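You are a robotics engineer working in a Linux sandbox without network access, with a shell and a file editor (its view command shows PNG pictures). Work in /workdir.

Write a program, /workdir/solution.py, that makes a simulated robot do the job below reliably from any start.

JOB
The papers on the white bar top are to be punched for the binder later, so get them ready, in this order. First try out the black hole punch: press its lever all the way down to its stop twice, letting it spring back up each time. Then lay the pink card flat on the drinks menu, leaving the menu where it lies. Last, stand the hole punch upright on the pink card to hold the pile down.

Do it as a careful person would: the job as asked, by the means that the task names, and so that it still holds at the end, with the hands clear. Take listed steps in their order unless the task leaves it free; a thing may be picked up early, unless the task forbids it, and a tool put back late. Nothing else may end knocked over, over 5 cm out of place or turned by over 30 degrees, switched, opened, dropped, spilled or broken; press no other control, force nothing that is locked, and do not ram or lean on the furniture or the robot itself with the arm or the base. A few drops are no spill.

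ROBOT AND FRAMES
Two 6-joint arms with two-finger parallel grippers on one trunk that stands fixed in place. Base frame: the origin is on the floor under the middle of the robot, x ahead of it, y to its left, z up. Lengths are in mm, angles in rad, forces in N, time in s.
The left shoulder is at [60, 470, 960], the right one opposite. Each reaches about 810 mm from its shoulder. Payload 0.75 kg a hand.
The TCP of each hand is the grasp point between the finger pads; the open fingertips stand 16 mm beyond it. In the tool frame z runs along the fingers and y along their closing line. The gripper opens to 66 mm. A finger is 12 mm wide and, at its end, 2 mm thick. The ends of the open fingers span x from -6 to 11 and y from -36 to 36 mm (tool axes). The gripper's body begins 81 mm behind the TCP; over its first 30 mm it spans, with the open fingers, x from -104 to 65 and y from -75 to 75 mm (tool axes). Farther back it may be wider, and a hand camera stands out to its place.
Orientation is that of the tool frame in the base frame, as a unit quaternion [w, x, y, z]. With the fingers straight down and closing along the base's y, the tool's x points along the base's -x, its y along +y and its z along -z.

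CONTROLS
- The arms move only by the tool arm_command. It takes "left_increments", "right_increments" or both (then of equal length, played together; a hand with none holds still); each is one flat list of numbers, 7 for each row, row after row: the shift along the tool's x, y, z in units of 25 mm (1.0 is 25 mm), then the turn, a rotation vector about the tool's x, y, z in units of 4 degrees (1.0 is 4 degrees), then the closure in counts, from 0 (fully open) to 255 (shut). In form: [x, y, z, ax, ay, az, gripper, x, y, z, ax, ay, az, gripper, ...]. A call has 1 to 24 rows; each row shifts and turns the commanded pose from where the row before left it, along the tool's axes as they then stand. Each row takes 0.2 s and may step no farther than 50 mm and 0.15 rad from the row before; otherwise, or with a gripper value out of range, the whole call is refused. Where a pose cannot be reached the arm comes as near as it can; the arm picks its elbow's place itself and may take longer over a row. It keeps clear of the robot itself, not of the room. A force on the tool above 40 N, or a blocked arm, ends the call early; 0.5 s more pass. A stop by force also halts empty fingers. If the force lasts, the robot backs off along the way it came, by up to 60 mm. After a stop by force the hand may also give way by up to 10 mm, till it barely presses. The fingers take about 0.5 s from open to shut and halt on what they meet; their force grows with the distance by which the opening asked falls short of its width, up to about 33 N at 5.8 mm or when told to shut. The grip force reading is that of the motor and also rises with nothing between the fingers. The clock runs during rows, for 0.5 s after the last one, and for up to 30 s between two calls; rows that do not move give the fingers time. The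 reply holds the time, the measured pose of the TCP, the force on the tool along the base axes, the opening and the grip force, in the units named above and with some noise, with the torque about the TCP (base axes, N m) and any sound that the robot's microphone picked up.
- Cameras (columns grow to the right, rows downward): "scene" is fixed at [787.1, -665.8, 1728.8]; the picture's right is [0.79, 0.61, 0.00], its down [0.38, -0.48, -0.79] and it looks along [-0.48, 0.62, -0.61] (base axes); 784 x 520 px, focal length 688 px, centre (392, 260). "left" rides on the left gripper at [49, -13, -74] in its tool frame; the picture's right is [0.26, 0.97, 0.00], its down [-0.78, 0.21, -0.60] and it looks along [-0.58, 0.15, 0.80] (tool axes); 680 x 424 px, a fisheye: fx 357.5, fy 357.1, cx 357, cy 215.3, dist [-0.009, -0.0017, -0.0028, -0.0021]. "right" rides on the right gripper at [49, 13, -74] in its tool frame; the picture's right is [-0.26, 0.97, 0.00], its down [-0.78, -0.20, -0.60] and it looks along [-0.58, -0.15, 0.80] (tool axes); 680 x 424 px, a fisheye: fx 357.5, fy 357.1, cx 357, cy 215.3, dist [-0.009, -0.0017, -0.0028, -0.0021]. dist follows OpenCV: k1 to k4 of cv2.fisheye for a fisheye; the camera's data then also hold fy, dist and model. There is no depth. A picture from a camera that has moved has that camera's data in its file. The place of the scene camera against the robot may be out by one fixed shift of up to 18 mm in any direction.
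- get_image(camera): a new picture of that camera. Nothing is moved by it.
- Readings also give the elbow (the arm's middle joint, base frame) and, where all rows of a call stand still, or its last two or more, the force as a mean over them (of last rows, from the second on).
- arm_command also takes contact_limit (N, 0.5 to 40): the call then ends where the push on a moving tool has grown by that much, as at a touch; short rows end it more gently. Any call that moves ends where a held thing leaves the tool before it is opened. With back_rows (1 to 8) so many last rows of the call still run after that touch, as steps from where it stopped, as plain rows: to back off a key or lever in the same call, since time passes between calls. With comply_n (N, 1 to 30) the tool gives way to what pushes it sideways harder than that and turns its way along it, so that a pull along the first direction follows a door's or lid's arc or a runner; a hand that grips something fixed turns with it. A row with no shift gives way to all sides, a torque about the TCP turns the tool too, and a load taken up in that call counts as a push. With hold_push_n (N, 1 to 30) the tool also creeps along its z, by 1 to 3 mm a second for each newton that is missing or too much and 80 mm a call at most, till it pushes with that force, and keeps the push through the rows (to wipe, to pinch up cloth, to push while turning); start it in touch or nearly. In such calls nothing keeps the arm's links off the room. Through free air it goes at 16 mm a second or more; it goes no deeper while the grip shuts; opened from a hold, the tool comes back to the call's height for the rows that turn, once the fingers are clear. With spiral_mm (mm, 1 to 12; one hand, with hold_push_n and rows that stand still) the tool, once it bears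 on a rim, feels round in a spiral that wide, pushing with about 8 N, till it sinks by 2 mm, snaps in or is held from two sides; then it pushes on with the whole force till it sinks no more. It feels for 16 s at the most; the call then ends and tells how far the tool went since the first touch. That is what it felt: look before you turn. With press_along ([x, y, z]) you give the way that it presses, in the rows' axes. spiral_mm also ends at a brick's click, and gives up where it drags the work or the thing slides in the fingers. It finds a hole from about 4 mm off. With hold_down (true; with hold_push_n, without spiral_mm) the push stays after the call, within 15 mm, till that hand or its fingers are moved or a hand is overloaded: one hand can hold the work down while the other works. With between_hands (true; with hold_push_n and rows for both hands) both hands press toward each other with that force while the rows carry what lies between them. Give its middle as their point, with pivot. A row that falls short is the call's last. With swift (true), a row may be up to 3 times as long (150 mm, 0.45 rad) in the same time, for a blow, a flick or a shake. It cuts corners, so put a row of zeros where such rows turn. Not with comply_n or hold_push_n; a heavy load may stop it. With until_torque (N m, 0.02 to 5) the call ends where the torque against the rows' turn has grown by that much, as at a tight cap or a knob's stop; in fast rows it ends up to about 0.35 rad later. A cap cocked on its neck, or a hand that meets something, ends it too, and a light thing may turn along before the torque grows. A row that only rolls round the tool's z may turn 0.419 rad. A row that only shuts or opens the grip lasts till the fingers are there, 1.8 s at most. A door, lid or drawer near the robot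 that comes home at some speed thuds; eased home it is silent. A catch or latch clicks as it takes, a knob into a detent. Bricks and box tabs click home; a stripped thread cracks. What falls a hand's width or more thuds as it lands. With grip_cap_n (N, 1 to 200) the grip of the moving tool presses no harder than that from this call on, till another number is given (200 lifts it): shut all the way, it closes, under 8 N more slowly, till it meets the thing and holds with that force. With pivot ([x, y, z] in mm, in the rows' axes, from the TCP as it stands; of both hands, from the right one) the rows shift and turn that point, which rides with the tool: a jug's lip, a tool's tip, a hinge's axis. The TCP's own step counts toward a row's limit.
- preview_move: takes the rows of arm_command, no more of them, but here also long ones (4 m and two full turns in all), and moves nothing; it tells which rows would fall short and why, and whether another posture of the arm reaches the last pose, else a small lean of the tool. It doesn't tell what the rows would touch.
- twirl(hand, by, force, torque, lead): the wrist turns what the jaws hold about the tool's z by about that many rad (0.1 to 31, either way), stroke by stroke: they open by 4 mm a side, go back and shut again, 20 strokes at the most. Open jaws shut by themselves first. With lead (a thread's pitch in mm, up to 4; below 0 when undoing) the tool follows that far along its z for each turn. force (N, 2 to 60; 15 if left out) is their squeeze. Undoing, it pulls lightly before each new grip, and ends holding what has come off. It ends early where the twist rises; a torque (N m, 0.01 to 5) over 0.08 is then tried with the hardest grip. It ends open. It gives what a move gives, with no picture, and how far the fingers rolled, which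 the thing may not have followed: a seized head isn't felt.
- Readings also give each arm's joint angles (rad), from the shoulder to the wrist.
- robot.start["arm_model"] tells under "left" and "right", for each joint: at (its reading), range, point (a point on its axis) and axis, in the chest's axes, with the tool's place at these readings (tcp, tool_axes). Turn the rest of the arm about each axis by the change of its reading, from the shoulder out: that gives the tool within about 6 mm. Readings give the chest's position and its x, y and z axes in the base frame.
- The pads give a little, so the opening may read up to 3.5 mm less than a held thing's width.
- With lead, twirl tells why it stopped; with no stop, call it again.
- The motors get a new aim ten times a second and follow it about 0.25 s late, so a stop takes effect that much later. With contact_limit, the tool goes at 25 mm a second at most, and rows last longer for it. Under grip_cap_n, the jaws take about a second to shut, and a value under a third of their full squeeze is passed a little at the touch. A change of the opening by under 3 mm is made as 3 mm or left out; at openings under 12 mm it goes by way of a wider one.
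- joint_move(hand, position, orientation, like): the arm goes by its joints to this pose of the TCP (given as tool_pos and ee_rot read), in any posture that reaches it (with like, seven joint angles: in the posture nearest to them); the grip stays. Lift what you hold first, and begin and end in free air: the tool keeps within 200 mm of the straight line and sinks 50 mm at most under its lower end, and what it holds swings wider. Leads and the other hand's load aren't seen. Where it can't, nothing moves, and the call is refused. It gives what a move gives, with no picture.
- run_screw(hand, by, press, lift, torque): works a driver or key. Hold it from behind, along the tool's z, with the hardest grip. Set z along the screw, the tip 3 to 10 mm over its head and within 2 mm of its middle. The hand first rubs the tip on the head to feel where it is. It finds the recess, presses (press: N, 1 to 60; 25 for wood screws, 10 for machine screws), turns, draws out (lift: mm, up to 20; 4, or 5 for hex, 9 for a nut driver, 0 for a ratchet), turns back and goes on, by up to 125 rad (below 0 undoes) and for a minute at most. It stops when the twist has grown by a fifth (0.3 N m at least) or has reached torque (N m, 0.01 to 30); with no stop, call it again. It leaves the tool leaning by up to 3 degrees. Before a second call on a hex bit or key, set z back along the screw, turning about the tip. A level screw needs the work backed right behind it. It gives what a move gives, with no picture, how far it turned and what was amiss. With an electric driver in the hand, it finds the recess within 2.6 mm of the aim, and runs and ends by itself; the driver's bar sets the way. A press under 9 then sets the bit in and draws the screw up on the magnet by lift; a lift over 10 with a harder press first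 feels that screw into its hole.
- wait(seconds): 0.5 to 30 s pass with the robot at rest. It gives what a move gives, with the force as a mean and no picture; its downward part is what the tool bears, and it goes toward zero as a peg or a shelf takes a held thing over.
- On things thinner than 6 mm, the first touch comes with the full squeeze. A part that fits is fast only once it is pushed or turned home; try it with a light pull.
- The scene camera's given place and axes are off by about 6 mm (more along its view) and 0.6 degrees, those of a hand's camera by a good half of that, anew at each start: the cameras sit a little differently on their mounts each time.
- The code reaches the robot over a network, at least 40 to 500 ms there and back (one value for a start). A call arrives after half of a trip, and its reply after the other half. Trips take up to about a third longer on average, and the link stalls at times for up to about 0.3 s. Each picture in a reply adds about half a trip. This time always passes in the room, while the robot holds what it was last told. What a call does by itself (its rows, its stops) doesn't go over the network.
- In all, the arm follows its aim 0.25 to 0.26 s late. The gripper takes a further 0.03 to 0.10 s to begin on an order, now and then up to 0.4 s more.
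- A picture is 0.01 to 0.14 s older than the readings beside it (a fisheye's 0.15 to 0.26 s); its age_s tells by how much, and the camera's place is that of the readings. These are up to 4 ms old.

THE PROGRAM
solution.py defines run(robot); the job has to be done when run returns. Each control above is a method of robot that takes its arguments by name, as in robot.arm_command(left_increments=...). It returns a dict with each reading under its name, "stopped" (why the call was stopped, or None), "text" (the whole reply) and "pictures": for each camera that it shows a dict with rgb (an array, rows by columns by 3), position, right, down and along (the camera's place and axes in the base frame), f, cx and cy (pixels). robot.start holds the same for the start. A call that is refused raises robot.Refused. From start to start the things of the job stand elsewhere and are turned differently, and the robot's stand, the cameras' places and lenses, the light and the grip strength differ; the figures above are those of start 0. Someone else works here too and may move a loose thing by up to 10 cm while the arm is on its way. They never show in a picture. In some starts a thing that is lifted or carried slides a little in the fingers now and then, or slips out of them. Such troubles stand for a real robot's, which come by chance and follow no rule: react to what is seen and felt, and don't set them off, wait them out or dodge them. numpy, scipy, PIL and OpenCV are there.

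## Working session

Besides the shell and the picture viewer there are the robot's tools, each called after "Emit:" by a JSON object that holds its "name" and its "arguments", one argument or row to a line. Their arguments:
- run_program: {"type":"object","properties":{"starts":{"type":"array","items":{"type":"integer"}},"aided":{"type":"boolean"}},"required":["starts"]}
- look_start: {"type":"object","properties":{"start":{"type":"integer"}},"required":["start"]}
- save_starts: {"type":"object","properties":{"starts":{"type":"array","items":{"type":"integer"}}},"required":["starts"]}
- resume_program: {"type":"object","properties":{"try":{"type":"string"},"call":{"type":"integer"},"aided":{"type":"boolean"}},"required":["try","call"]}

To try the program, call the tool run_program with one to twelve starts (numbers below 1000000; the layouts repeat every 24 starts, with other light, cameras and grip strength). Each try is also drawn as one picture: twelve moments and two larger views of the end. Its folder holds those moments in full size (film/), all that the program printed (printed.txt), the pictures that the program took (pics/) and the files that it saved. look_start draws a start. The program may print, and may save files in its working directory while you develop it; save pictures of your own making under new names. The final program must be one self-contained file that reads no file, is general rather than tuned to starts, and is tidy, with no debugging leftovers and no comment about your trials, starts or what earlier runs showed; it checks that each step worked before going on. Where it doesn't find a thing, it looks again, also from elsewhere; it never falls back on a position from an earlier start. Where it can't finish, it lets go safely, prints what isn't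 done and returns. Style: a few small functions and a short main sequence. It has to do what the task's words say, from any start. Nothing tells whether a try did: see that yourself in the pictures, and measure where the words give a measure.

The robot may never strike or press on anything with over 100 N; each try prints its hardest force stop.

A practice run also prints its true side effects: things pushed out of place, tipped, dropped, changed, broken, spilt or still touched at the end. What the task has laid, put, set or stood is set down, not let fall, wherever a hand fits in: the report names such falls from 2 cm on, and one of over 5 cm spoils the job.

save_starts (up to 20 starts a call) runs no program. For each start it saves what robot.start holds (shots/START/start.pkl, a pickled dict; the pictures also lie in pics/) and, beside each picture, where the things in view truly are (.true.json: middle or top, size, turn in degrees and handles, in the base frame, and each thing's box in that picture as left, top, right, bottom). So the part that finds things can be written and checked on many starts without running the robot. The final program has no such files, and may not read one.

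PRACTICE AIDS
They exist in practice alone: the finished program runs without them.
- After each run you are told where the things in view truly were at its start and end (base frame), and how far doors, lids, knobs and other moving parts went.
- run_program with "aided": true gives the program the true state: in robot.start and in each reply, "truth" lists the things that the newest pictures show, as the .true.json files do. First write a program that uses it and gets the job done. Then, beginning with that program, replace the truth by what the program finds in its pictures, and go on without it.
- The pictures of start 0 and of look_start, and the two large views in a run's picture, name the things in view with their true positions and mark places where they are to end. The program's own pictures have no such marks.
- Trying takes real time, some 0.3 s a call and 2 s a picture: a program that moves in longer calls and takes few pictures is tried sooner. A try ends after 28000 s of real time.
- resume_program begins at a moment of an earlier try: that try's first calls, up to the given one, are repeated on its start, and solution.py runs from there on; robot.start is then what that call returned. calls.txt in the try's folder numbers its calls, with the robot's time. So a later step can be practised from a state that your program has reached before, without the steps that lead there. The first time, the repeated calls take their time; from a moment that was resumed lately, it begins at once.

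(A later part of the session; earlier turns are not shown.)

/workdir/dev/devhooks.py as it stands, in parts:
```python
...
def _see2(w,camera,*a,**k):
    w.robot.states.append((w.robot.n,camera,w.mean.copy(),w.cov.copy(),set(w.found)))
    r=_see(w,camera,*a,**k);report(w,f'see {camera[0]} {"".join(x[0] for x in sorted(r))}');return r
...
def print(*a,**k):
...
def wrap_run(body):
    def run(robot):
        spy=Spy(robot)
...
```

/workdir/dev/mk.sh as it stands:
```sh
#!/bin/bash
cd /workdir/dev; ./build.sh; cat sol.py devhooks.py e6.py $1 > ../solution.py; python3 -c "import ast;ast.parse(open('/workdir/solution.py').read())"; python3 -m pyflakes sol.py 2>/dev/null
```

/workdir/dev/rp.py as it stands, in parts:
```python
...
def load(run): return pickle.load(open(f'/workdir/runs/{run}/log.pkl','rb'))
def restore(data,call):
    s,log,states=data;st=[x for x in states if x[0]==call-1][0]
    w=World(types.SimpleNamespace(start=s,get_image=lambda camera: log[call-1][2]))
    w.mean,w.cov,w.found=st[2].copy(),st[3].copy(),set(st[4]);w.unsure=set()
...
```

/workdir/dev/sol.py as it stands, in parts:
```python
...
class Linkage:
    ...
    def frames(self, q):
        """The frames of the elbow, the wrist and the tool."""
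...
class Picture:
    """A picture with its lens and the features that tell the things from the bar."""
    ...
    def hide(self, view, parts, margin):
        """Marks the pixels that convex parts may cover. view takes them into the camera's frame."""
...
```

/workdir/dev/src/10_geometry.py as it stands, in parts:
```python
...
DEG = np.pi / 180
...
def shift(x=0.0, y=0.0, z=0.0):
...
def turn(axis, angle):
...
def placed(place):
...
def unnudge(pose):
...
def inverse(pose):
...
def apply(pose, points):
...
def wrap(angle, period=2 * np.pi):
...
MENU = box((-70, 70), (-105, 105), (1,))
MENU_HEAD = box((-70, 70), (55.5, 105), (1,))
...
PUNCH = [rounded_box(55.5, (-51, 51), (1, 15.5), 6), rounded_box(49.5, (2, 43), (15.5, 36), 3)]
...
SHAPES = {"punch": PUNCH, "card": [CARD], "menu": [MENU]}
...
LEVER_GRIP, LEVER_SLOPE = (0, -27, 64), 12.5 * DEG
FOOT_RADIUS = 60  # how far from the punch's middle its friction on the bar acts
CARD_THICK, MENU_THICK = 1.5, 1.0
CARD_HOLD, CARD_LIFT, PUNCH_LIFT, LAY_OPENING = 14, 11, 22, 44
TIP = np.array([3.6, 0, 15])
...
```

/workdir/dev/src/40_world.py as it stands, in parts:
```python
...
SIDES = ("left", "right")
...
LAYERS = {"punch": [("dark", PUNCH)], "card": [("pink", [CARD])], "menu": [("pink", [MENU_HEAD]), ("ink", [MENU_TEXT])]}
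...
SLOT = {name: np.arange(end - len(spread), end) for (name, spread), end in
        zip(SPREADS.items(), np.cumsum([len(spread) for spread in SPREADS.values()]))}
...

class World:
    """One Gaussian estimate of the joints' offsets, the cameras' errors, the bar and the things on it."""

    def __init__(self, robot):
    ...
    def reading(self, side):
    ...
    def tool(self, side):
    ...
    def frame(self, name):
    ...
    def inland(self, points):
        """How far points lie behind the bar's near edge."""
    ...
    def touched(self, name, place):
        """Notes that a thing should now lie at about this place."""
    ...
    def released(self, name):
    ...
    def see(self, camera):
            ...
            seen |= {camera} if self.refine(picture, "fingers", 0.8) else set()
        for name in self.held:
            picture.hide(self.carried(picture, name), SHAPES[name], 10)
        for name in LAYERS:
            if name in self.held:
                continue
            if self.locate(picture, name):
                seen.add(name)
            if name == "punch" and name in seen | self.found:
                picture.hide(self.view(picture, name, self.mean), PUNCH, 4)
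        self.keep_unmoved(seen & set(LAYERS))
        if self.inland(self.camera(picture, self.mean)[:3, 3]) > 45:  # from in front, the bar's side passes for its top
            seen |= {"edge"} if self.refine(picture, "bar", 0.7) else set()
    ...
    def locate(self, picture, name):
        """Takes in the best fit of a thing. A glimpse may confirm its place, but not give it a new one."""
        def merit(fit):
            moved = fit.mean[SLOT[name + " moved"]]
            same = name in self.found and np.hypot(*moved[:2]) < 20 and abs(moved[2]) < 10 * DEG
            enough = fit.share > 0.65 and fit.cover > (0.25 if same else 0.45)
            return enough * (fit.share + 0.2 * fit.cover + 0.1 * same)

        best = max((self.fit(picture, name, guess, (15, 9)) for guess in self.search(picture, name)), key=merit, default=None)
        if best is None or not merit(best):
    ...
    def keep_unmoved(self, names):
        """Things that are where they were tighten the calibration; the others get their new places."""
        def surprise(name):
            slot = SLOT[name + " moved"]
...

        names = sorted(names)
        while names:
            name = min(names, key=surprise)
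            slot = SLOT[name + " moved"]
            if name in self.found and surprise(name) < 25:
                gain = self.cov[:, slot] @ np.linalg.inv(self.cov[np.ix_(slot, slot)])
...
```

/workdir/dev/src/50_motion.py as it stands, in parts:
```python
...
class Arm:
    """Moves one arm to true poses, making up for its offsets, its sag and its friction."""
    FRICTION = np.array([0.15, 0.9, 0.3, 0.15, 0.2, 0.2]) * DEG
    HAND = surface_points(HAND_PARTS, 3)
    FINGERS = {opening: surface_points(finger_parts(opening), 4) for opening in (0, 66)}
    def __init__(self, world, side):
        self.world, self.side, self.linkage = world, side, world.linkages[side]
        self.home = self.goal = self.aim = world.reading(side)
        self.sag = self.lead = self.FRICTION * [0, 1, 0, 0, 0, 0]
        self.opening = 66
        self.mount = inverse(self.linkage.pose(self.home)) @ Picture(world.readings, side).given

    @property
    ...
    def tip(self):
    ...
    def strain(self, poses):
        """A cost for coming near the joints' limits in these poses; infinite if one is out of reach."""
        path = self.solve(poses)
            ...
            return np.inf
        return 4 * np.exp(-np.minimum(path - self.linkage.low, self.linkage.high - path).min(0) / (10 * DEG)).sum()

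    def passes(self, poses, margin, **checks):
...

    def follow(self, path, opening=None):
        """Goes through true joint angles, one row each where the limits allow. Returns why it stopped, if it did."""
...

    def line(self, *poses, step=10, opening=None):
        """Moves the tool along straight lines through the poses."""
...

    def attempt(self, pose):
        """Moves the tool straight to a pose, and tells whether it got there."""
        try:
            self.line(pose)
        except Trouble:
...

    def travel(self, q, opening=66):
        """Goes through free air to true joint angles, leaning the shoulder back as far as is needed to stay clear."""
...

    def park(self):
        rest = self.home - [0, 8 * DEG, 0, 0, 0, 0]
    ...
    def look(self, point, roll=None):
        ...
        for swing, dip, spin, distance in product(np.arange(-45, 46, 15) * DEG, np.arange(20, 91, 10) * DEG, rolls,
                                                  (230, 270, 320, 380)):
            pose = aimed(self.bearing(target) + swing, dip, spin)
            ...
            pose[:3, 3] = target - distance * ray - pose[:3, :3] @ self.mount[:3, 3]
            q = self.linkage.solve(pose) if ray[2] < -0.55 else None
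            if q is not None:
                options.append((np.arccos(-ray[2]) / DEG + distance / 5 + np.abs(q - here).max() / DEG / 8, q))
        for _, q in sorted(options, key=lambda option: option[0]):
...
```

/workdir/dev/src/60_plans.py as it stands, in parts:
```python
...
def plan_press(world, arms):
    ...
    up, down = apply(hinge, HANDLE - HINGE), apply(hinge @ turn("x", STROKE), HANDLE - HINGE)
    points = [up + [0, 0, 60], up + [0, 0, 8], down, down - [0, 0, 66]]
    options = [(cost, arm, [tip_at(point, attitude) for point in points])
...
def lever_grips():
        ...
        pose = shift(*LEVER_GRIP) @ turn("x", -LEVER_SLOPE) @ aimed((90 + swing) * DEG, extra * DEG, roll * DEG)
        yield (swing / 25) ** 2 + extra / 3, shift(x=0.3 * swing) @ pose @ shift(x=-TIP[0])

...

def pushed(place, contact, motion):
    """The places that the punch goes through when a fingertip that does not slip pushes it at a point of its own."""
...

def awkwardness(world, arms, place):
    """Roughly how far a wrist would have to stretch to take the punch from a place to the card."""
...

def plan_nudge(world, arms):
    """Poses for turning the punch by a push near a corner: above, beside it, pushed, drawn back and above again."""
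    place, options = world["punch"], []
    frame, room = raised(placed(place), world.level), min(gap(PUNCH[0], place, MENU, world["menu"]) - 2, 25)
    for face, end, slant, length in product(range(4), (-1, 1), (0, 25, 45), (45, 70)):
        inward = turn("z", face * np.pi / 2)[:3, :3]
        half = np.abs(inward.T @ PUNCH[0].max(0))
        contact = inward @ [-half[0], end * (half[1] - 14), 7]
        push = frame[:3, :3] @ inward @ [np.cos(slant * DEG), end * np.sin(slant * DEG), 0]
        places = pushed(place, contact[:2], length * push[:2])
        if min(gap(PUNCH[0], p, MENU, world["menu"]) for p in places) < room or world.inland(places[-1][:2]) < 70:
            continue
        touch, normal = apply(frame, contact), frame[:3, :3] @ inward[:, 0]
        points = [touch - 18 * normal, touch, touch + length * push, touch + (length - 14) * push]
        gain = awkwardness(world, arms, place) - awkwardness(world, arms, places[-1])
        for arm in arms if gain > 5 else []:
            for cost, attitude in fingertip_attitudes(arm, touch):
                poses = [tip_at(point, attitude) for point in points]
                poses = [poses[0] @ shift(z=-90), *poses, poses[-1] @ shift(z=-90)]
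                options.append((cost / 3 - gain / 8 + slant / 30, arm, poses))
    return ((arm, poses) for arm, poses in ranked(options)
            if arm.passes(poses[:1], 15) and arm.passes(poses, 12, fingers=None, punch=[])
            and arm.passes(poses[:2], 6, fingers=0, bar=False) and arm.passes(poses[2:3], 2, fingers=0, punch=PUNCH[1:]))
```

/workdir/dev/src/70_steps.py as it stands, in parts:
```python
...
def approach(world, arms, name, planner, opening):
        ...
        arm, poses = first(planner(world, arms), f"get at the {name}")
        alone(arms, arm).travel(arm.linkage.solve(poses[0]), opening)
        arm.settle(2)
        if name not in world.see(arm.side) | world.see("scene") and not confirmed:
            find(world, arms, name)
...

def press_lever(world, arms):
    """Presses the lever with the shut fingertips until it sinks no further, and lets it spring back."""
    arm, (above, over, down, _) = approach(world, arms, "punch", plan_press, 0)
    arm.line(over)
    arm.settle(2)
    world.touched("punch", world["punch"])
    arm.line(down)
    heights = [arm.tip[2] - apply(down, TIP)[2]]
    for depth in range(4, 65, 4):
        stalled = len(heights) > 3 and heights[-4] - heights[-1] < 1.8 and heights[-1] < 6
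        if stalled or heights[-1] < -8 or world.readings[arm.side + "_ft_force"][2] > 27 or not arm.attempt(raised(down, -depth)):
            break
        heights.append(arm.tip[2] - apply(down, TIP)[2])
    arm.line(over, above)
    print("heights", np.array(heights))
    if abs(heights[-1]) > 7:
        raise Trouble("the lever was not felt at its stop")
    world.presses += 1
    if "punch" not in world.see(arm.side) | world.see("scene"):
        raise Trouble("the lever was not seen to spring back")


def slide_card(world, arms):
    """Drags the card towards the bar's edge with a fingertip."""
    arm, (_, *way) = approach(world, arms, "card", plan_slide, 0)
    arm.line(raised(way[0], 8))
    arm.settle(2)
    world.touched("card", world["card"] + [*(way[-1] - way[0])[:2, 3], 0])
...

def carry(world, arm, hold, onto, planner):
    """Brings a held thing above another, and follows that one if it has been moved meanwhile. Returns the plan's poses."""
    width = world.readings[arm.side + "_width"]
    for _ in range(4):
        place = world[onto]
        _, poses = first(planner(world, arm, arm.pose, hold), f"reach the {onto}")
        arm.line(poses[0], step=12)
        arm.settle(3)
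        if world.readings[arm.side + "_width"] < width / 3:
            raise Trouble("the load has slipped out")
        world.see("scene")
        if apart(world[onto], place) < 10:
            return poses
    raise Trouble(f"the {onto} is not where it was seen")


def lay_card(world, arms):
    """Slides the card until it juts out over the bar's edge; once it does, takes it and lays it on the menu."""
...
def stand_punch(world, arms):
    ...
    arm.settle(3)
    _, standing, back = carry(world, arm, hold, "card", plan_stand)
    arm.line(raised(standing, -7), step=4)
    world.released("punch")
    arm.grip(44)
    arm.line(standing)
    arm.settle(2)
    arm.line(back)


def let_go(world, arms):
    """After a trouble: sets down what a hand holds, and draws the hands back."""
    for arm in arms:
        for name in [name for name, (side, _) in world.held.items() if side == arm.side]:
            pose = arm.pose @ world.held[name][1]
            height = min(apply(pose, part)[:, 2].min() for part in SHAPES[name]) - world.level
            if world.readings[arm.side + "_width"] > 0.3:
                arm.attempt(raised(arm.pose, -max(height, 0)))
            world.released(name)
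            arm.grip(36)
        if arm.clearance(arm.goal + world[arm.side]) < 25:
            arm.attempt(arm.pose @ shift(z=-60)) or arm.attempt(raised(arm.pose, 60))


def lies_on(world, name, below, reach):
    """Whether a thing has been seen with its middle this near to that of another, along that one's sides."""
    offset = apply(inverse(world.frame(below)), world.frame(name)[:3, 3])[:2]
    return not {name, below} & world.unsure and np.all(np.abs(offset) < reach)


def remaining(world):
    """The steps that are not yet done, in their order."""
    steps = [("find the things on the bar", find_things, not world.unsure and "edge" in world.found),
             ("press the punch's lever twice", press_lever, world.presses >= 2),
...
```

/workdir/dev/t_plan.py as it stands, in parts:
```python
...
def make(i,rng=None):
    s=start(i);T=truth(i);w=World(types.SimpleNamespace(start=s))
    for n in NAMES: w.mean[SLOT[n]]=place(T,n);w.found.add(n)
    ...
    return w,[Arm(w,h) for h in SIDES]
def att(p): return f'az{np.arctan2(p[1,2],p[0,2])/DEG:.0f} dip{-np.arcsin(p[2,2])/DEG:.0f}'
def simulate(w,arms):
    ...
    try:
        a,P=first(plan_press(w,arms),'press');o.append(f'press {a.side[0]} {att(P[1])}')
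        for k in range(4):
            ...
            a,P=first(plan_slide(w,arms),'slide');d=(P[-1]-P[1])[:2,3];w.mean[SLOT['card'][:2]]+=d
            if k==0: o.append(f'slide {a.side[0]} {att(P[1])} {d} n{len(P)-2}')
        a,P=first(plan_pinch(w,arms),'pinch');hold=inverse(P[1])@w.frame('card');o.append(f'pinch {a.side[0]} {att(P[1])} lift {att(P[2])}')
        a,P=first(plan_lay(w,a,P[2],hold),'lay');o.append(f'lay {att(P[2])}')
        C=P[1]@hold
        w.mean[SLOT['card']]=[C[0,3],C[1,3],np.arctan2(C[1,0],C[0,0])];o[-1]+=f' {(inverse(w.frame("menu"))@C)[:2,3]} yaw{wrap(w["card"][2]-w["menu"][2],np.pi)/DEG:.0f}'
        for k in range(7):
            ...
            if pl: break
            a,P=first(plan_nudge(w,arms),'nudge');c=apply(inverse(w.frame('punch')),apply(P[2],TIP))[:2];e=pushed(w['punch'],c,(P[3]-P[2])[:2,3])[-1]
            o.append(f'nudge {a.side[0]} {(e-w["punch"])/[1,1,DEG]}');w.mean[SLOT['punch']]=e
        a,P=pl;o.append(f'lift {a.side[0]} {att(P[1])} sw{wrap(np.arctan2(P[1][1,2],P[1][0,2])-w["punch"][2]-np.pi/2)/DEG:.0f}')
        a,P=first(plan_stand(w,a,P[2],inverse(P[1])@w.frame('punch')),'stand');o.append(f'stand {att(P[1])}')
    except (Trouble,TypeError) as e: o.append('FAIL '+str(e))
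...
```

```bash
cd /workdir/dev; python3 - <<'EOF'
def edit(p,*pairs):
    s=open(p).read()
    for a,b in pairs:
        assert s.count(a)==1,(p,a,s.count(a))
        s=s.replace(a,b)
    open(p,'w').write(s)
def between(p,a,b,new):
    s=open(p).read();i=s.index(a);j=s.index(b,i) if b else len(s);open(p,'w').write(s[:i]+new+s[j:])
open('ed.py','w').write('''def edit(p,*pairs):
    s=open(p).read()
    for a,b in pairs:
        assert s.count(a)==1,(p,a,s.count(a))
        s=s.replace(a,b)
    open(p,'w').write(s)
def between(p,a,b,new):
    s=open(p).read();i=s.index(a);j=s.index(b,i) if b else len(s);open(p,'w').write(s[:i]+new+s[j:])
''')
edit('src/10_geometry.py',("14, 11, 22, 44","14, 12, 34, 44"),("FOOT_RADIUS = 60","FOOT_RADIUS = 62"))
p='src/50_motion.py'
edit(p,('''    FRICTION = np.array([0.15, 0.9, 0.3, 0.15, 0.2, 0.2]) * DEG
''','''    BENT = 57 * DEG  # with a straighter elbow the joints' friction reads as a force near the robot's limit
'''),('''        self.home = self.goal = self.aim = world.reading(side)
        self.sag = self.lead = self.FRICTION * [0, 1, 0, 0, 0, 0]
        self.opening = 66
''','''        self.home = self.goal = world.reading(side)  # goal: the readings that the joints are to reach
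        self.aim = None  # what they were last told, if that is known
        self.sag, self.lead = np.zeros(6), np.zeros(6)  # sag beyond the usual; the side from which friction is led
        self.opening = 66
'''),('''        return 4 * np.exp(-np.minimum(path - self.linkage.low, self.linkage.high - path).min(0) / (10 * DEG)).sum()
''','''        room = np.minimum(path - self.linkage.low, self.linkage.high - path).min(0)
        return 4 * np.exp(-room / (10 * DEG)).sum() + max(self.BENT - path[:, 2].min(), 0) / (6 * DEG)
'''),('''"""A cost for coming near the joints' limits in these poses; infinite if one is out of reach."""''','''"""A cost for stretching and for coming near the joints' limits in these poses; infinite if out of reach."""'''))
between(p,"    def follow(","    def line(",'''    def command(self, goal):
        """What the joints must be told so that they come to rest at the goal."""
        reach = np.linalg.norm(self.linkage.frames(goal)[1][:2, 3] - self.linkage.shoulder[:2]) / 500
        weight = np.array([0, 1.35 * reach, 0.4, 0, 0, 0]) * DEG
        friction = np.array([0.15, 0.3 + 0.8 * reach, 0.45, 0.12, 0.2, 0.15]) * DEG
        return goal - weight - self.sag + friction * self.lead

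    def take_over(self):
        """Makes the commanded pose known, as it is not at the start or after a stop."""
        self.goal, self.lead = self.world.reading(self.side), np.zeros(6)
        self.aim = self.command(self.goal)
        pose = self.linkage.pose(self.aim)
        try:
            self.world.readings = self.world.robot.joint_move(
                hand=self.side, position=pose[:3, 3].tolist(), like=np.insert(self.aim, 2, 0).tolist(),
                orientation=np.roll(Rotation.from_matrix(pose[:3, :3]).as_quat(), 1).tolist())
        except self.world.robot.Refused:
            self.aim = self.goal

    def follow(self, path, opening=None):
        """Goes through true joint angles, one row each where the limits allow. Returns why it stopped, if it did."""
        openings = np.linspace(self.opening, self.opening if opening is None else opening, len(path) + 1)[1:]
        rows = []
        for q, self.opening in zip(path, openings):
            goal = q - self.world[self.side]
            self.lead = np.clip(self.lead + (goal - self.goal) / (0.08 * DEG), -1, 1)
            aim = self.command(goal)
            step = unnudge(inverse(self.linkage.pose(self.aim)) @ self.linkage.pose(aim))
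            count = int(max(np.linalg.norm(step[:3]) / 40, np.linalg.norm(step[3:]) / 0.12)) + 1
            poses = [self.linkage.pose(part) for part in np.linspace(self.aim, aim, count + 1)]
            rows += [[*unnudge(inverse(a) @ b) / np.repeat([25, 4 * DEG], 3), 255 * (1 - self.opening / 66)]
                     for a, b in zip(poses, poses[1:])]
            self.goal, self.aim = goal, aim
        for start in range(0, len(rows), 24):
            increments = {self.side + "_increments": np.ravel(rows[start:start + 24]).tolist()}
            reply = self.world.readings = self.world.robot.arm_command(**increments)
            if reply["stopped"] or "out of reach" in reply["text"]:
                self.take_over()
                return reply["stopped"] or "out of reach"
        return None

    def settle(self, tolerance):
        """In free air: learns the sag, and corrects until the tool is within the tolerance of its goal."""
        for _ in range(4):
            if np.linalg.norm((self.pose - self.world.tool(self.side))[:3, 3]) < tolerance:
                return
            miss = self.goal - self.world.reading(self.side)
            self.sag = self.sag - 0.8 * np.clip(miss, -2 * DEG, 2 * DEG)
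            self.lead = np.where(np.abs(miss) > 0.12 * DEG, np.sign(miss), self.lead)
            self.follow([self.goal + self.world[self.side]])

''')
edit(p,('''        self.mount = inverse(self.linkage.pose(self.home)) @ Picture(world.readings, side).given
''','''        self.mount = inverse(self.linkage.pose(self.home)) @ Picture(world.robot.start, side).given
        self.take_over()
'''),('''        self.home = self.goal = world.reading(side)  # goal: the readings that the joints are to reach
        self.aim = None  # what they were last told, if that is known
''','''        self.home = self.goal = self.aim = world.reading(side)  # the joints are told aim so that they read goal
'''),("def attempt(self, pose):\n        \"\"\"Moves the tool straight to a pose, and tells whether it got there.\"\"\"\n        try:\n            self.line(pose)","def attempt(self, *poses):\n        \"\"\"Moves the tool straight through the poses, and tells whether it got there.\"\"\"\n        try:\n            self.line(*poses)"))
between(p,"    def travel(","    def park(",'''    def route(self, q):
        """A way through free air to true joint angles, with the shoulder leaning back as far as is needed."""
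        here, routes = self.goal + self.world[self.side], []
        enough = min(45, self.clearance(here), self.clearance(q)) - 5
        for lean in np.arange(0, 57, 7) * DEG:
            corners = [here, here - [0, lean, 0, 0, 0, 0], q - [0, lean, 0, 0, 0, 0], q]
            path = [part for a, b in zip(corners, corners[1:]) if np.any(a != b)
                    for part in np.linspace(a, b, int(np.abs(b - a).max() / 0.1) + 2)[1:]] + [q]
            routes.append((min(self.clearance(part) for part in path), path))
            if routes[-1][0] >= enough:
                break
        room, path = max(routes, key=lambda route: route[0])
        if room < min(enough, 12):
            raise Trouble(f"the {self.side} arm has no clear way")
        return path

    def travel(self, q, opening=66):
        self.sag = np.zeros(6)
        for _ in range(3):
            stopped = self.follow(self.route(q), opening)
            if not stopped:
                return
        raise Trouble(f"the {self.side} arm was held up on its way ({stopped})")

''')
edit(p,("            if q is not None:\n                options.append((np.arccos","            if q is not None and q[2] > self.BENT:\n                options.append((np.arccos"),("(230, 270, 320, 380)","(230, 270, 320, 380, 450)"),("if ray[2] < -0.55 else None","if ray[2] < -0.45 else None"))

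p='src/40_world.py'
between(p,"        for name in self.held:\n","        self.keep_unmoved(",'''        for name in self.held:
            picture.hide(self.carried(picture, name), SHAPES[name], 10)
        for name in [name for name in LAYERS if name not in self.held]:
            clear = picture.clear.copy()
            if name == "card" and "menu" in self.found:  # the menu's head is pink too
                picture.hide(self.view(picture, "menu", self.mean), [MENU_HEAD], 3)
            seen |= {name} if self.locate(picture, name) else set()
            picture.clear = clear
            if name != "menu" and name in seen | self.found - self.unsure:
                picture.hide(self.view(picture, name, self.mean), SHAPES[name], 3)
''')
between(p,"        def merit(fit):","        best = max(",'''        def merit(fit):
            same = name in self.found and surprise(name, fit.mean, fit.cov) < SURPRISING
            glimpse = same and name not in self.unsure
            enough = fit.share > (0.65 if same else 0.7) and fit.cover > (0.25 if glimpse else 0.45)
            return enough * (fit.share + 0.2 * fit.cover + 0.1 * same)

''')
between(p,"        def surprise(name):","        names = sorted(names)","")
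edit(p,("name = min(names, key=surprise)","name = min(names, key=lambda name: surprise(name, self.mean, self.cov))"),
("if name in self.found and surprise(name) < 25:","if name in self.found and surprise(name, self.mean, self.cov) < SURPRISING:"),
('''

class World:''','''SURPRISING = 25


def surprise(name, mean, cov):
    """The square of how far a thing seems to have moved, in standard deviations."""
    slot = SLOT[name + " moved"]
    return mean[slot] @ np.linalg.solve(cov[np.ix_(slot, slot)], mean[slot])


class World:'''))

p='src/60_plans.py'
between(p,"def pushed(","def awkwardness(",'''def pushed(place, contact, force, length):
    """The places that the punch goes through while a fingertip pushes it so far, at a point and in a direction of its own."""
    spin = (contact[0] * force[1] - contact[1] * force[0]) / FOOT_RADIUS ** 2
    speed = np.linalg.norm(force[:2] + spin * np.array([-contact[1], contact[0]]))
    places = [place]
    for _ in range(8):
        places.append(places[-1] + placed([0, 0, places[-1][2]])[:3, :3] @ [*force[:2], spin] * length / speed / 8)
    return places


''')
between(p,"def plan_nudge(",None,'''def plan_nudge(world, arms):
    """Poses for turning the punch by a push near a corner: above, beside it, along the push, drawn back and above again."""
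    place, options = world["punch"], []
    room = min(gap(PUNCH[0], place, MENU, world["menu"]) - 2, 25)
    for face, end, slant, length in product(range(4), (-1, 1), (0, 15 * DEG), (40, 65, 90)):
        inward = turn("z", face * np.pi / 2)[:3, :3]
        half = np.abs(inward.T @ PUNCH[0].max(0))
        contact = inward @ [-half[0], end * (half[1] - 17), 8]
        places = pushed(place, contact, inward @ [np.cos(slant), end * np.sin(slant), 0], length)
        gain = awkwardness(world, arms, place) - awkwardness(world, arms, places[-1])
        if gain < 5 or min(gap(PUNCH[0], p, MENU, world["menu"]) for p in places) < room or world.inland(places[-1][:2]) < 80:
            continue
        points = [apply(raised(placed(p), world.level), contact - away * inward[:, 0])
                  for p, away in [(place, 18), *((p, 0) for p in places[::2]), (places[-1], 15)]]
        for arm in arms:
            for cost, attitude in fingertip_attitudes(arm, points[1]):
                poses = [tip_at(point, attitude) for point in points]
                options.append((cost / 3 - gain / 8, arm, [poses[0] @ shift(z=-90), *poses, poses[-1] @ shift(z=-90)]))
    return ((arm, poses) for arm, poses in ranked(options)
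            if arm.passes(poses[:1], 15) and arm.passes(poses, 12, fingers=None, punch=[])
            and arm.passes(poses[:2], 6, fingers=0, bar=False) and arm.passes(poses[2:3], 2, fingers=0, punch=PUNCH[1:]))
''')
edit(p,("down - [0, 0, 66]]","down - [0, 0, 80]]"),("shift(x=0.3 * swing) @ pose","shift(x=0.45 * swing) @ pose"))

p='src/70_steps.py'
edit(p,('''        alone(arms, arm).travel(arm.linkage.solve(poses[0]), opening)
        arm.settle(2)
''','''        stage = raised(poses[0], 60)
        if not arm.passes(poses[:1], 40) and arm.passes([stage, poses[0]], 10):
            alone(arms, arm).travel(arm.linkage.solve(stage), opening)
            arm.line(poses[0])
        else:
            alone(arms, arm).travel(arm.linkage.solve(poses[0]), opening)
        arm.settle(2)
'''))
between(p,"def press_lever(","def slide_card(",'''def press_lever(world, arms):
    """Presses the lever with the shut fingertips until the force rises but it sinks no further, and lets it spring back."""
    arm, (above, over, down, _) = approach(world, arms, "punch", plan_press, 0)
    arm.line(over)
    arm.settle(2)
    world.touched("punch", world["punch"])
    arm.line(down)
    heights, firm = [np.inf] * 2, False
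    for depth in range(4, 81, 4):
        heights.append(arm.tip[2] - apply(down, TIP)[2])
        push = world.readings[arm.side + "_ft_force"][2]
        print("push", push, round(heights[-1], 1))
        firm = push > 30 or push > 26 and heights[-3] - heights[-1] < 1.5
        if firm or heights[-1] < -12:
            break
        if not arm.attempt(raised(down, -depth)):
            firm = push > 20
            break
    arm.line(over, above)
    if not firm or abs(heights[-1]) > 9:
        raise Trouble("the lever was not felt at its stop")
    world.presses += 1
    if "punch" not in world.see(arm.side) | world.see("scene"):
        raise Trouble("the lever was not seen to spring back")


''')
between(p,"def carry(","def lay_card(",'''def carry(world, arm, hold, onto, planner):
    """Brings a held thing above another, and follows that one if it has been moved meanwhile. Returns the plan's poses."""
    width = world.readings[arm.side + "_width"]
    for _ in range(5):
        place = world[onto]
        _, poses = first(planner(world, arm, arm.pose, hold), f"reach the {onto}")
        arrived = arm.attempt(raised(arm.pose, max(poses[0][2, 3] - arm.pose[2, 3], 0)), poses[0])
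        if world.readings[arm.side + "_width"] < width / 3:
            raise Trouble("the load has slipped out")
        arm.settle(3)
        world.see("scene")
        if arrived and apart(world[onto], place) < 10:
            return poses
    raise Trouble(f"cannot get above the {onto}")


''')
between(p,"    _, standing, back = carry(","def lies_on(",'''    _, standing, back = carry(world, arm, hold, "card", plan_stand)
    put_down(world, arm, "punch", standing)
    arm.line(back)


def put_down(world, arm, name, pose):
    """Lowers a held thing until it bears on what is under it, and opens the fingers clear of it."""
    arm.line(raised(pose, -6), step=4)
    world.released(name)
    arm.grip(44)
    arm.sag = np.zeros(6)
    arm.line(pose)
    arm.settle(2)


def let_go(world, arms):
    """After a trouble: sets down what a hand holds, parks the arms and has the things looked at again."""
    for arm in arms:
        for name, (side, hold) in list(world.held.items()):
            if side == arm.side:
                height = np.vstack([apply(arm.pose @ hold, part) for part in SHAPES[name]])[:, 2].min() - world.level
                put_down(world, arm, name, raised(arm.pose, min(3 - height, 0)))
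        if arm.clearance(arm.goal + world[arm.side]) < 25:
            arm.attempt(arm.pose @ shift(z=-60)) or arm.attempt(raised(arm.pose, 60))
    alone(arms, None)
    pile = list(SHAPES)
    world.unsure |= {name for i, name in enumerate(pile)
                     if all(gap(SHAPES[name][0], world[name], SHAPES[top][0], world[top]) > 0 for top in pile[:i])}
    world.see("scene")


''')
between(p,"def run(robot):",None,'''def succeeds(words, step, world, arms):
    try:
        step(world, arms)
    except Trouble as trouble:
        print(f"Trying to {words}: {trouble}.")
        return False
    return True


def run(robot):
    world = World(robot)
    arms = [Arm(world, side) for side in SIDES]
    troubles = 0
    for _ in range(60):
        if not remaining(world) or troubles >= 7:
            break
        if not succeeds(*remaining(world)[0], world, arms):
            troubles += 1
            succeeds("let go", let_go, world, arms)
    succeeds("park the arms", lambda *_: alone(arms, None), world, arms)
    print("Not done: " + "; ".join(words for words, _ in remaining(world)) + "." if remaining(world) else "All done.")
''')
edit('devhooks.py',("w.cov.copy(),set(w.found))","w.cov.copy(),set(w.found),set(w.unsure),dict(w.held))"))
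edit('rp.py',("get_image=lambda camera: log[call-1][2])","get_image=lambda camera: log[call-1][2],joint_move=lambda **k: s,Refused=KeyError)"))
edit('t_plan.py',("types.SimpleNamespace(start=s)","types.SimpleNamespace(start=s,joint_move=lambda **k: s,Refused=KeyError)"),
("c=apply(inverse(w.frame('punch')),apply(P[2],TIP))[:2];e=pushed(w['punch'],c,(P[3]-P[2])[:2,3])[-1]","d0=(P[2]-P[1])[:2,3];d1=(P[-3]-P[-2])[:2,3];dy=wrap(np.arctan2(d1[1],d1[0])-np.arctan2(d0[1],d0[0]));c=apply(inverse(w.frame('punch')),apply(P[2],TIP));e=np.r_[apply(P[-3],TIP)[:2]-apply(turn('z',w['punch'][2]+dy),c)[:2],w['punch'][2]+dy]"),
("def att(p): return f'az{np.arctan2(p[1,2],p[0,2])/DEG:.0f} dip{-np.arcsin(p[2,2])/DEG:.0f}'","def att(p): return f'az{np.arctan2(p[1,2],p[0,2])/DEG:.0f} d{-np.arcsin(p[2,2])/DEG:.0f}'\ndef el(a,P): return f' e{a.solve(P)[:,2].min()/DEG:.0f}'"),
("o.append(f'press {a.side[0]} {att(P[1])}')","o.append(f'press {a.side[0]} {att(P[1])}'+el(a,P))"),("o.append(f'lay {att(P[2])}')","o.append(f'lay {att(P[2])}'+el(a,P))"),("o.append(f'stand {att(P[1])}')","o.append(f'stand {att(P[1])}'+el(a,P))"),
(";o[-1]+=f' {(inverse(w.frame(\"menu\"))@C)[:2,3]} yaw{wrap(w[\"card\"][2]-w[\"menu\"][2],np.pi)/DEG:.0f}'",""),(";o.append(f'pinch {a.side[0]} {att(P[1])} lift {att(P[2])}')",""),("/DEG:.0f}')\n        a,P=first(plan_stand","/DEG:.0f}'+el(a,P))\n        a,P=first(plan_stand"),(" {d} n{len(P)-2}')","'+el(a,P))"))
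EOF
./mk.sh; export OMP_NUM_THREADS=1; python3 t_plan.py | cut -c1-220
cat > an15.py <<'EOF'
from rp import *
import sys
for run,call,held in (('008_start0',134,1),('008_start7',153,1),('008_start9',169,1),('008_start1',158,1),('008_start0',144,0)):
    d=load(run);w,arms,cam,T=restore(d,call)
    if held:
        h='right' if '7' in run else 'left';w.held['punch']=h,inverse(w.tool(h))@raised(placed(T['punch']),w.level+22)
    print(run,call,w.see(cam),[(n,(w[n]-T[n])/[1,1,DEG]) for n in ('card','menu')])
EOF
python3 an15.py
```

```text
0 press l az-36 d55 e48 | slide r az28 d65 e81 | lay az22 d55 e63 | lift l az-16 d15 sw16 e98 | stand az-33 d15 e45 0.7
1 press l az-22 d45 e53 | slide r az38 d65 e71 | lay az19 d40 e50 | lift l az22 d16 sw0 e72 | stand az-7 d16 e64 0.6
2 press l az-22 d55 e61 | slide r az33 d65 e74 | lay az30 d47 e52 | nudge l [ 38.  36. -38.] | lift l az50 d18 sw-47 e70 | stand az-4 d18 e58 2.1
3 press l az-19 d65 e68 | slide r az37 d65 e65 | lay az46 d55 e55 | lift l az-38 d15 sw-16 e121 | stand az-68 d15 e96 0.5
4 press l az-15 d55 e54 | slide r az39 d65 e84 | lay az31 d55 e64 | lift l az-66 d16 sw0 e81 | stand az-75 d16 e63 0.4
5 press l az-25 d65 e61 | slide r az30 d65 e88 | lay az66 d55 e59 | nudge l [ 41.  33. -38.] | lift l az61 d17 sw-31 e64 | stand az-18 d17 e89 2.0
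6 press l az-37 d55 e60 | slide r az38 d65 e81 | lay az27 d47 e61 | lift l az11 d16 sw0 e88 | stand az-14 d16 e71 0.6
7 press l az-46 d32 e48 | slide r az18 d65 e86 | lay az-20 d55 e71 | lift r az88 d15 sw-16 e48 | stand az92 d15 e92 0.5
8 press l az-32 d65 e87 | slide r az37 d65 e82 | lay az67 d47 e64 | lift l az5 d16 sw0 e127 | stand az-8 d16 e88 0.6
9 press l az-30 d38 e44 | slide r az23 d65 e86 | lay az18 d55 e70 | nudge l [-32. -55. -33.] | nudge l [ 17. -15. -17.] | nudge l [ 20.  12. -17.] | nudge l [  0. -27. -16.] | lift r az34 d18 sw-47 e35 | stand az69 d18 e
10 press l az-32 d45 e65 | slide r az19 d65 e73 | lay az24 d55 e59 | lift l az41 d18 sw-47 e51 | stand az-49 d18 e29 0.6
11 press l az-40 d65 e69 | slide r az20 d65 e85 | lay az33 d55 e59 | lift l az49 d15 sw-47 e64 | stand az-10 d15 e65 0.7
12 press l az-24 d65 e63 | slide r az36 d65 e88 | lay az15 d55 e64 | lift l az11 d15 sw16 e110 | stand az-14 d15 e62 0.4
13 press l az-31 d65 e70 | slide r az29 d45 e64 | lay az13 d47 e58 | lift l az50 d18 sw-47 e77 | stand az-13 d18 e67 0.5
14 press l az-15 d55 e64 | slide r az23 d65 e67 | lay az20 d47 e52 | lift l az-89 d15 sw16 e66 | stand az-86 d15 e58 0.5
15 press l az-24 d38 e56 | slide r az33 d55 e62 | lay az69 d55 e56 | nudge l [-18. -50.  38.] | nudge l [ 17. -50.  38.] | lift l az-78 d18 sw47 e56 | stand az-78 d18 e92 3.7
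16 press l az-31 d65 e70 | slide r az28 d65 e97 | lay az31 d55 e72 | lift l az-105 d15 sw16 e86 | stand az-88 d15 e58 0.4
17 press l az-41 d45 e66 | slide r az31 d45 e54 | lay az18 d55 e53 | lift r az85 d18 sw-47 e40 | stand az75 d18 e76 0.6
18 press l az-34 d65 e71 | slide r az39 d55 e55 | lay az37 d40 e30 | lift l az30 d15 sw-16 e98 | stand az-6 d15 e79 0.4
19 press l az-26 d65 e64 | slide r az36 d65 e89 | lay az47 d47 e53 | lift l az-118 d18 sw47 e54 | stand az-74 d18 e61 0.5
20 press l az-41 d38 e60 | slide r az7 d65 e99 | lay az-3 d55 e97 | nudge l [  8. -52. -38.] | nudge l [-43. -47. -33.] | lift r az104 d15 sw-16 e62 | stand az73 d15 e109 2.8
21 press l az-41 d38 e59 | slide r az15 d65 e75 | lay az15 d55 e76 | nudge l [ 28. -45. -38.] | nudge r [  5.  53. -38.] | nudge r [-37.  35. -39.] | lift r az84 d15 sw-16 e45 | stand az71 d15 e88 3.9
22 press l az-46 d65 e64 | slide r az29 d65 e60 | lay az60 d47 e62 | lift r az43 d15 sw-16 e55 | stand az16 d15 e78 0.6
23 press l az-39 d38 e53 | slide r az5 d65 e96 | lay az23 d55 e97 | nudge l [  7. -52.  38.] | lift l az-89 d18 sw47 e53 | stand az-83 d18 e58 2.3
008_start0 134 {'edge', 'menu'} [('card', array([0.7, 3.7, 0.7])), ('menu', array([1.5, 2.5, 0.8]))]
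008_start7 153 {'edge', 'menu'} [('card', array([ -4.2,   1. , 180.4])), ('menu', array([-5. ,  1.3,  0.1]))]
008_start9 169 {'edge', 'menu'} [('card', array([ 5.1, 35.5,  3.9])), ('menu', array([ 2.4,  4.4, -0.5]))]
008_start1 158 {'edge', 'menu'} [('card', array([-2. ,  4. ,  0.5])), ('menu', array([-1.3,  4.3,  1.4]))]
008_start0 144 {'menu', 'punch', 'edge'} [('card', array([-56.6, -63.3,   0.7])), ('menu', array([1.4, 2.2, 0.8]))]
```

```bash
cd /workdir; ls; ls dev dev/src; wc -l dev/src/*; cat dev/mk.sh dev/build.sh dev/tr.sh; ls runs | tail -20
```

```text
dev
pics
runs
shots
solution.py
start0
dev:
an10.py
an11.py
an12.py
an13.py
an14.py
an15.py
an2.py
an3.py
an4.py
an5.py
an6.py
an7.py
an8.py
an9.py
build.sh
carve.py
devhooks.py
e1.py
e2.py
e3.py
e4.py
e5.py
e6.py
e7.py
ed.py
fitfinger.py
fitshape.py
kin.py
mk.sh
mont.py
plot.py
replay.py
rp.py
sol.py
src
summ.py
t_hand.py
t_plan.py
t_scene.py
tr.sh
vis0.py
zoom.py
zoom2.py

dev/src:
10_geometry.py
20_arm_model.py
30_vision.py
40_world.py
50_motion.py
60_plans.py
70_steps.py
  105 dev/src/10_geometry.py
   48 dev/src/20_arm_model.py
  125 dev/src/30_vision.py
  253 dev/src/40_world.py
  217 dev/src/50_motion.py
  191 dev/src/60_plans.py
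  241 dev/src/70_steps.py
 1180 total
#!/bin/bash
cd /workdir/dev; ./build.sh; cat sol.py devhooks.py e6.py $1 > ../solution.py; python3 -c "import ast;ast.parse(open('/workdir/solution.py').read())"; python3 -m pyflakes sol.py 2>/dev/null
#!/bin/bash
cd /workdir/dev; cat src/*.py > sol.py
#!/bin/bash
# usage: tr.sh run fromcall tocall
awk -v a=$2 -v b=$3 '{ if (match($0,/^\[[0-9]+\]/)) n=substr($0,2,RLENGTH-2)+0; if (n>=a && n<=b) print }' /workdir/runs/$1/trace.txt | sed -E 's/ +/ /g; s/\[ /[/g; s/bar \[[^]]*\] //; s/ err//g' | cut -c1-${4:-170}
003_start0
004_start17
004_start6
005_start11
005_start8
006_start0
006_start3
007_start0
007_start3
008_start0
008_start1
008_start2
008_start5
008_start7
008_start9
009_start1
```

```bash
cd /workdir/dev/src; cat 10_geometry.py 20_arm_model.py
```

```text
"""Try out the hole punch, lay the pink card on the menu, and stand the punch on the card.

Lengths are in mm and angles in rad. Poses are 4 x 4 matrices in the base frame; a thing on the bar
has a place (x, y, yaw). The outlines of the things are fitted in every picture, which locates them
and also calibrates the joints and cameras. All moves are planned on that estimate.
"""
from collections import namedtuple
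from itertools import islice, product

import cv2
import numpy as np
from scipy.ndimage import map_coordinates
from scipy.spatial.transform import Rotation

DEG = np.pi / 180


# ---------------------------------------------------------------------------------------- geometry

def shift(x=0.0, y=0.0, z=0.0):
    return np.array([[1, 0, 0, x], [0, 1, 0, y], [0, 0, 1, z], [0, 0, 0, 1.0]])


def turn(axis, angle):
    i, j = {"x": (1, 2), "y": (2, 0), "z": (0, 1)}[axis]
    pose = np.eye(4)
    pose[i, i] = pose[j, j] = np.cos(angle)
    pose[j, i] = np.sin(angle)
    pose[i, j] = -pose[j, i]
    return pose


def placed(place):
    return shift(place[0], place[1]) @ turn("z", place[2])


def nudge(six):
    """The pose for a shift and a rotation vector."""
    pose = shift(*six[:3])
    pose[:3, :3] = cv2.Rodrigues(np.array(six[3:], float))[0]
    return pose


def unnudge(pose):
    return np.r_[pose[:3, 3], Rotation.from_matrix(pose[:3, :3]).as_rotvec()]


def inverse(pose):
    return np.linalg.inv(pose)


def apply(pose, points):
    return np.asarray(points, float) @ pose[:3, :3].T + pose[:3, 3]


def wrap(angle, period=2 * np.pi):
    return (angle + period / 2) % period - period / 2


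def unit(vectors):
    return vectors / np.maximum(np.linalg.norm(vectors, axis=-1, keepdims=True), 1e-9)


def box(xs, ys, zs):
    return np.array(list(product(xs, ys, zs)), float)


def rounded_box(half_x, ys, zs, radius):
    arc = np.linspace(0, np.pi / 2, 4)
    return np.array([(sx * (half_x - radius + radius * np.cos(a)), y + sy * radius * (np.sin(a) - 1), z)
                     for sx in (-1, 1) for sy, y in zip((-1, 1), ys) for a in arc for z in zs])


# ------------------------------------------------------------------------------------------ shapes
# Each shape is a list of convex parts. The punch has its hinge at +y and its lever rises towards -y.

CARD = box((-63.5, 63.5), (-38, 38), (1.5,))
MENU = box((-70, 70), (-105, 105), (1,))
MENU_HEAD = box((-70, 70), (55.5, 105), (1,))
MENU_TEXT = box((-55, 52), (-88, 43), (1,))
BAR = box((0, 300), (-700, 700), (0,))
LEVER_RIBS = [np.vstack([box((-51, 51), (y,), (z - 7.5, z)), box((-20, 20), (y,), (z + 2,))])
              for y, z in ((30, 40.5), (10, 54), (-8, 62), (-26, 67), (-44, 70.5))]
PUNCH = [rounded_box(55.5, (-51, 51), (1, 15.5), 6), rounded_box(49.5, (2, 43), (15.5, 36), 3)]
PUNCH += [np.vstack(ribs) for ribs in zip(LEVER_RIBS, LEVER_RIBS[1:])]
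SHAPES = {"punch": PUNCH, "card": [CARD], "menu": [MENU]}


def finger_parts(opening):
    """The two fingers' blades and then their knuckles, in the tool frame."""
    blade, knuckle = [((-1.4, 8.7), 0.5, (15,)), ((-12.6, 21.4), 28, (-48,))], [((-16, 32), 32, (-47, -81))]
    return [np.vstack([box(xs, (side * opening / 2, side * (opening / 2 + thick)), zs) for xs, thick, zs in part])
            for part in (blade, knuckle) for side in (-1, 1)]


HINGE, HANDLE, STROKE = np.array([0, 29, 34.0]), np.array([0, -30, 70.0]), 16 * DEG
LEVER_GRIP, LEVER_SLOPE = (0, -27, 64), 12.5 * DEG
FOOT_RADIUS = 62  # how far from the punch's middle its friction on the bar acts
CARD_THICK, MENU_THICK = 1.5, 1.0
CARD_HOLD, CARD_LIFT, PUNCH_LIFT, LAY_OPENING = 14, 12, 34, 44
TIP = np.array([3.6, 0, 15])
FLIP = turn("y", np.pi)
BLADES = [apply(FLIP, blade) for blade in finger_parts(66)[:2]]  # turned so that the hand's camera is above them
HAND_PARTS = [box((-30, 40), (-75, 75), (-111, -81)), box((-104, 65), (-28, 28), (-125, -81)),
              box((-45, 30), (-32, 32), (-200, -125))]  # rail, bracket with camera, wrist


# -------------------------------------------------------------------------------------- kinematics

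class Linkage:
    """One arm's kinematics: waist, shoulder, elbow and a spherical wrist."""

    def __init__(self, start, side):
        model = start["arm_model"][side]
        points = np.array(model["point"])
        upper, fore = points[3] - points[1], points[5] - points[3]
        self.shoulder = points[1] + np.round(start["chest position"])
        self.upper, self.fore = np.linalg.norm(upper), np.linalg.norm(fore)
        self.hand = np.linalg.norm(points[5] - model["tcp"])
        self.crook = np.arctan2(upper[0], upper[2]) - model["at"][1]
        self.sense = model["axis"][0][2]
        self.low, self.high = (np.delete(model["range"], 2, axis=0) + [5 * DEG, -5 * DEG]).T
        self.low[2], self.low[4] = 27 * DEG, 14 * DEG  # never straight at the elbow or the wrist

    def frames(self, q):
        """The frames of the elbow, the wrist and the tool."""
        waist = shift(*self.shoulder) @ turn("z", self.sense * q[0])
        elbow = waist @ turn("y", q[1] + self.crook) @ shift(z=self.upper) @ turn("y", q[2] - self.crook)
        wrist = elbow @ shift(z=self.fore) @ turn("z", self.sense * q[3]) @ turn("y", q[4])
        return elbow, wrist, wrist @ turn("z", self.sense * q[5]) @ shift(z=self.hand)

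    def pose(self, q):
        return self.frames(q)[2]

    def solve(self, pose):
        """The joint angles for a tool pose, or None where it is out of reach."""
        x, y, z = pose[:3, 3] - self.hand * pose[:3, 2] - self.shoulder
        square = x * x + y * y + z * z
        cosine = (square - self.upper ** 2 - self.fore ** 2) / (2 * self.upper * self.fore)
        if abs(cosine) > 1:
            return None
        waist, bend = np.arctan2(y, x), np.arccos(cosine)
        lean = np.arctan2(np.hypot(x, y), z) - np.arctan2(self.fore * np.sin(bend), self.upper + self.fore * cosine)
        rest = (turn("z", waist) @ turn("y", lean + bend)).T @ pose
        q = np.array([self.sense * waist, lean - self.crook, bend + self.crook,
                      self.sense * np.arctan2(rest[1, 2], rest[0, 2]), np.arccos(np.clip(rest[2, 2], -1, 1)),
                      self.sense * np.arctan2(rest[2, 1], -rest[2, 0])])
        return q if np.all((q >= self.low) & (q <= self.high)) else None

    def links(self, q):
        """The middle lines of the upper arm and the forearm, as points."""
        elbow, wrist, _ = self.frames(q)
        return np.linspace(self.shoulder, elbow[:3, 3], 8), np.linspace(elbow[:3, 3], wrist[:3, 3], 8)
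```

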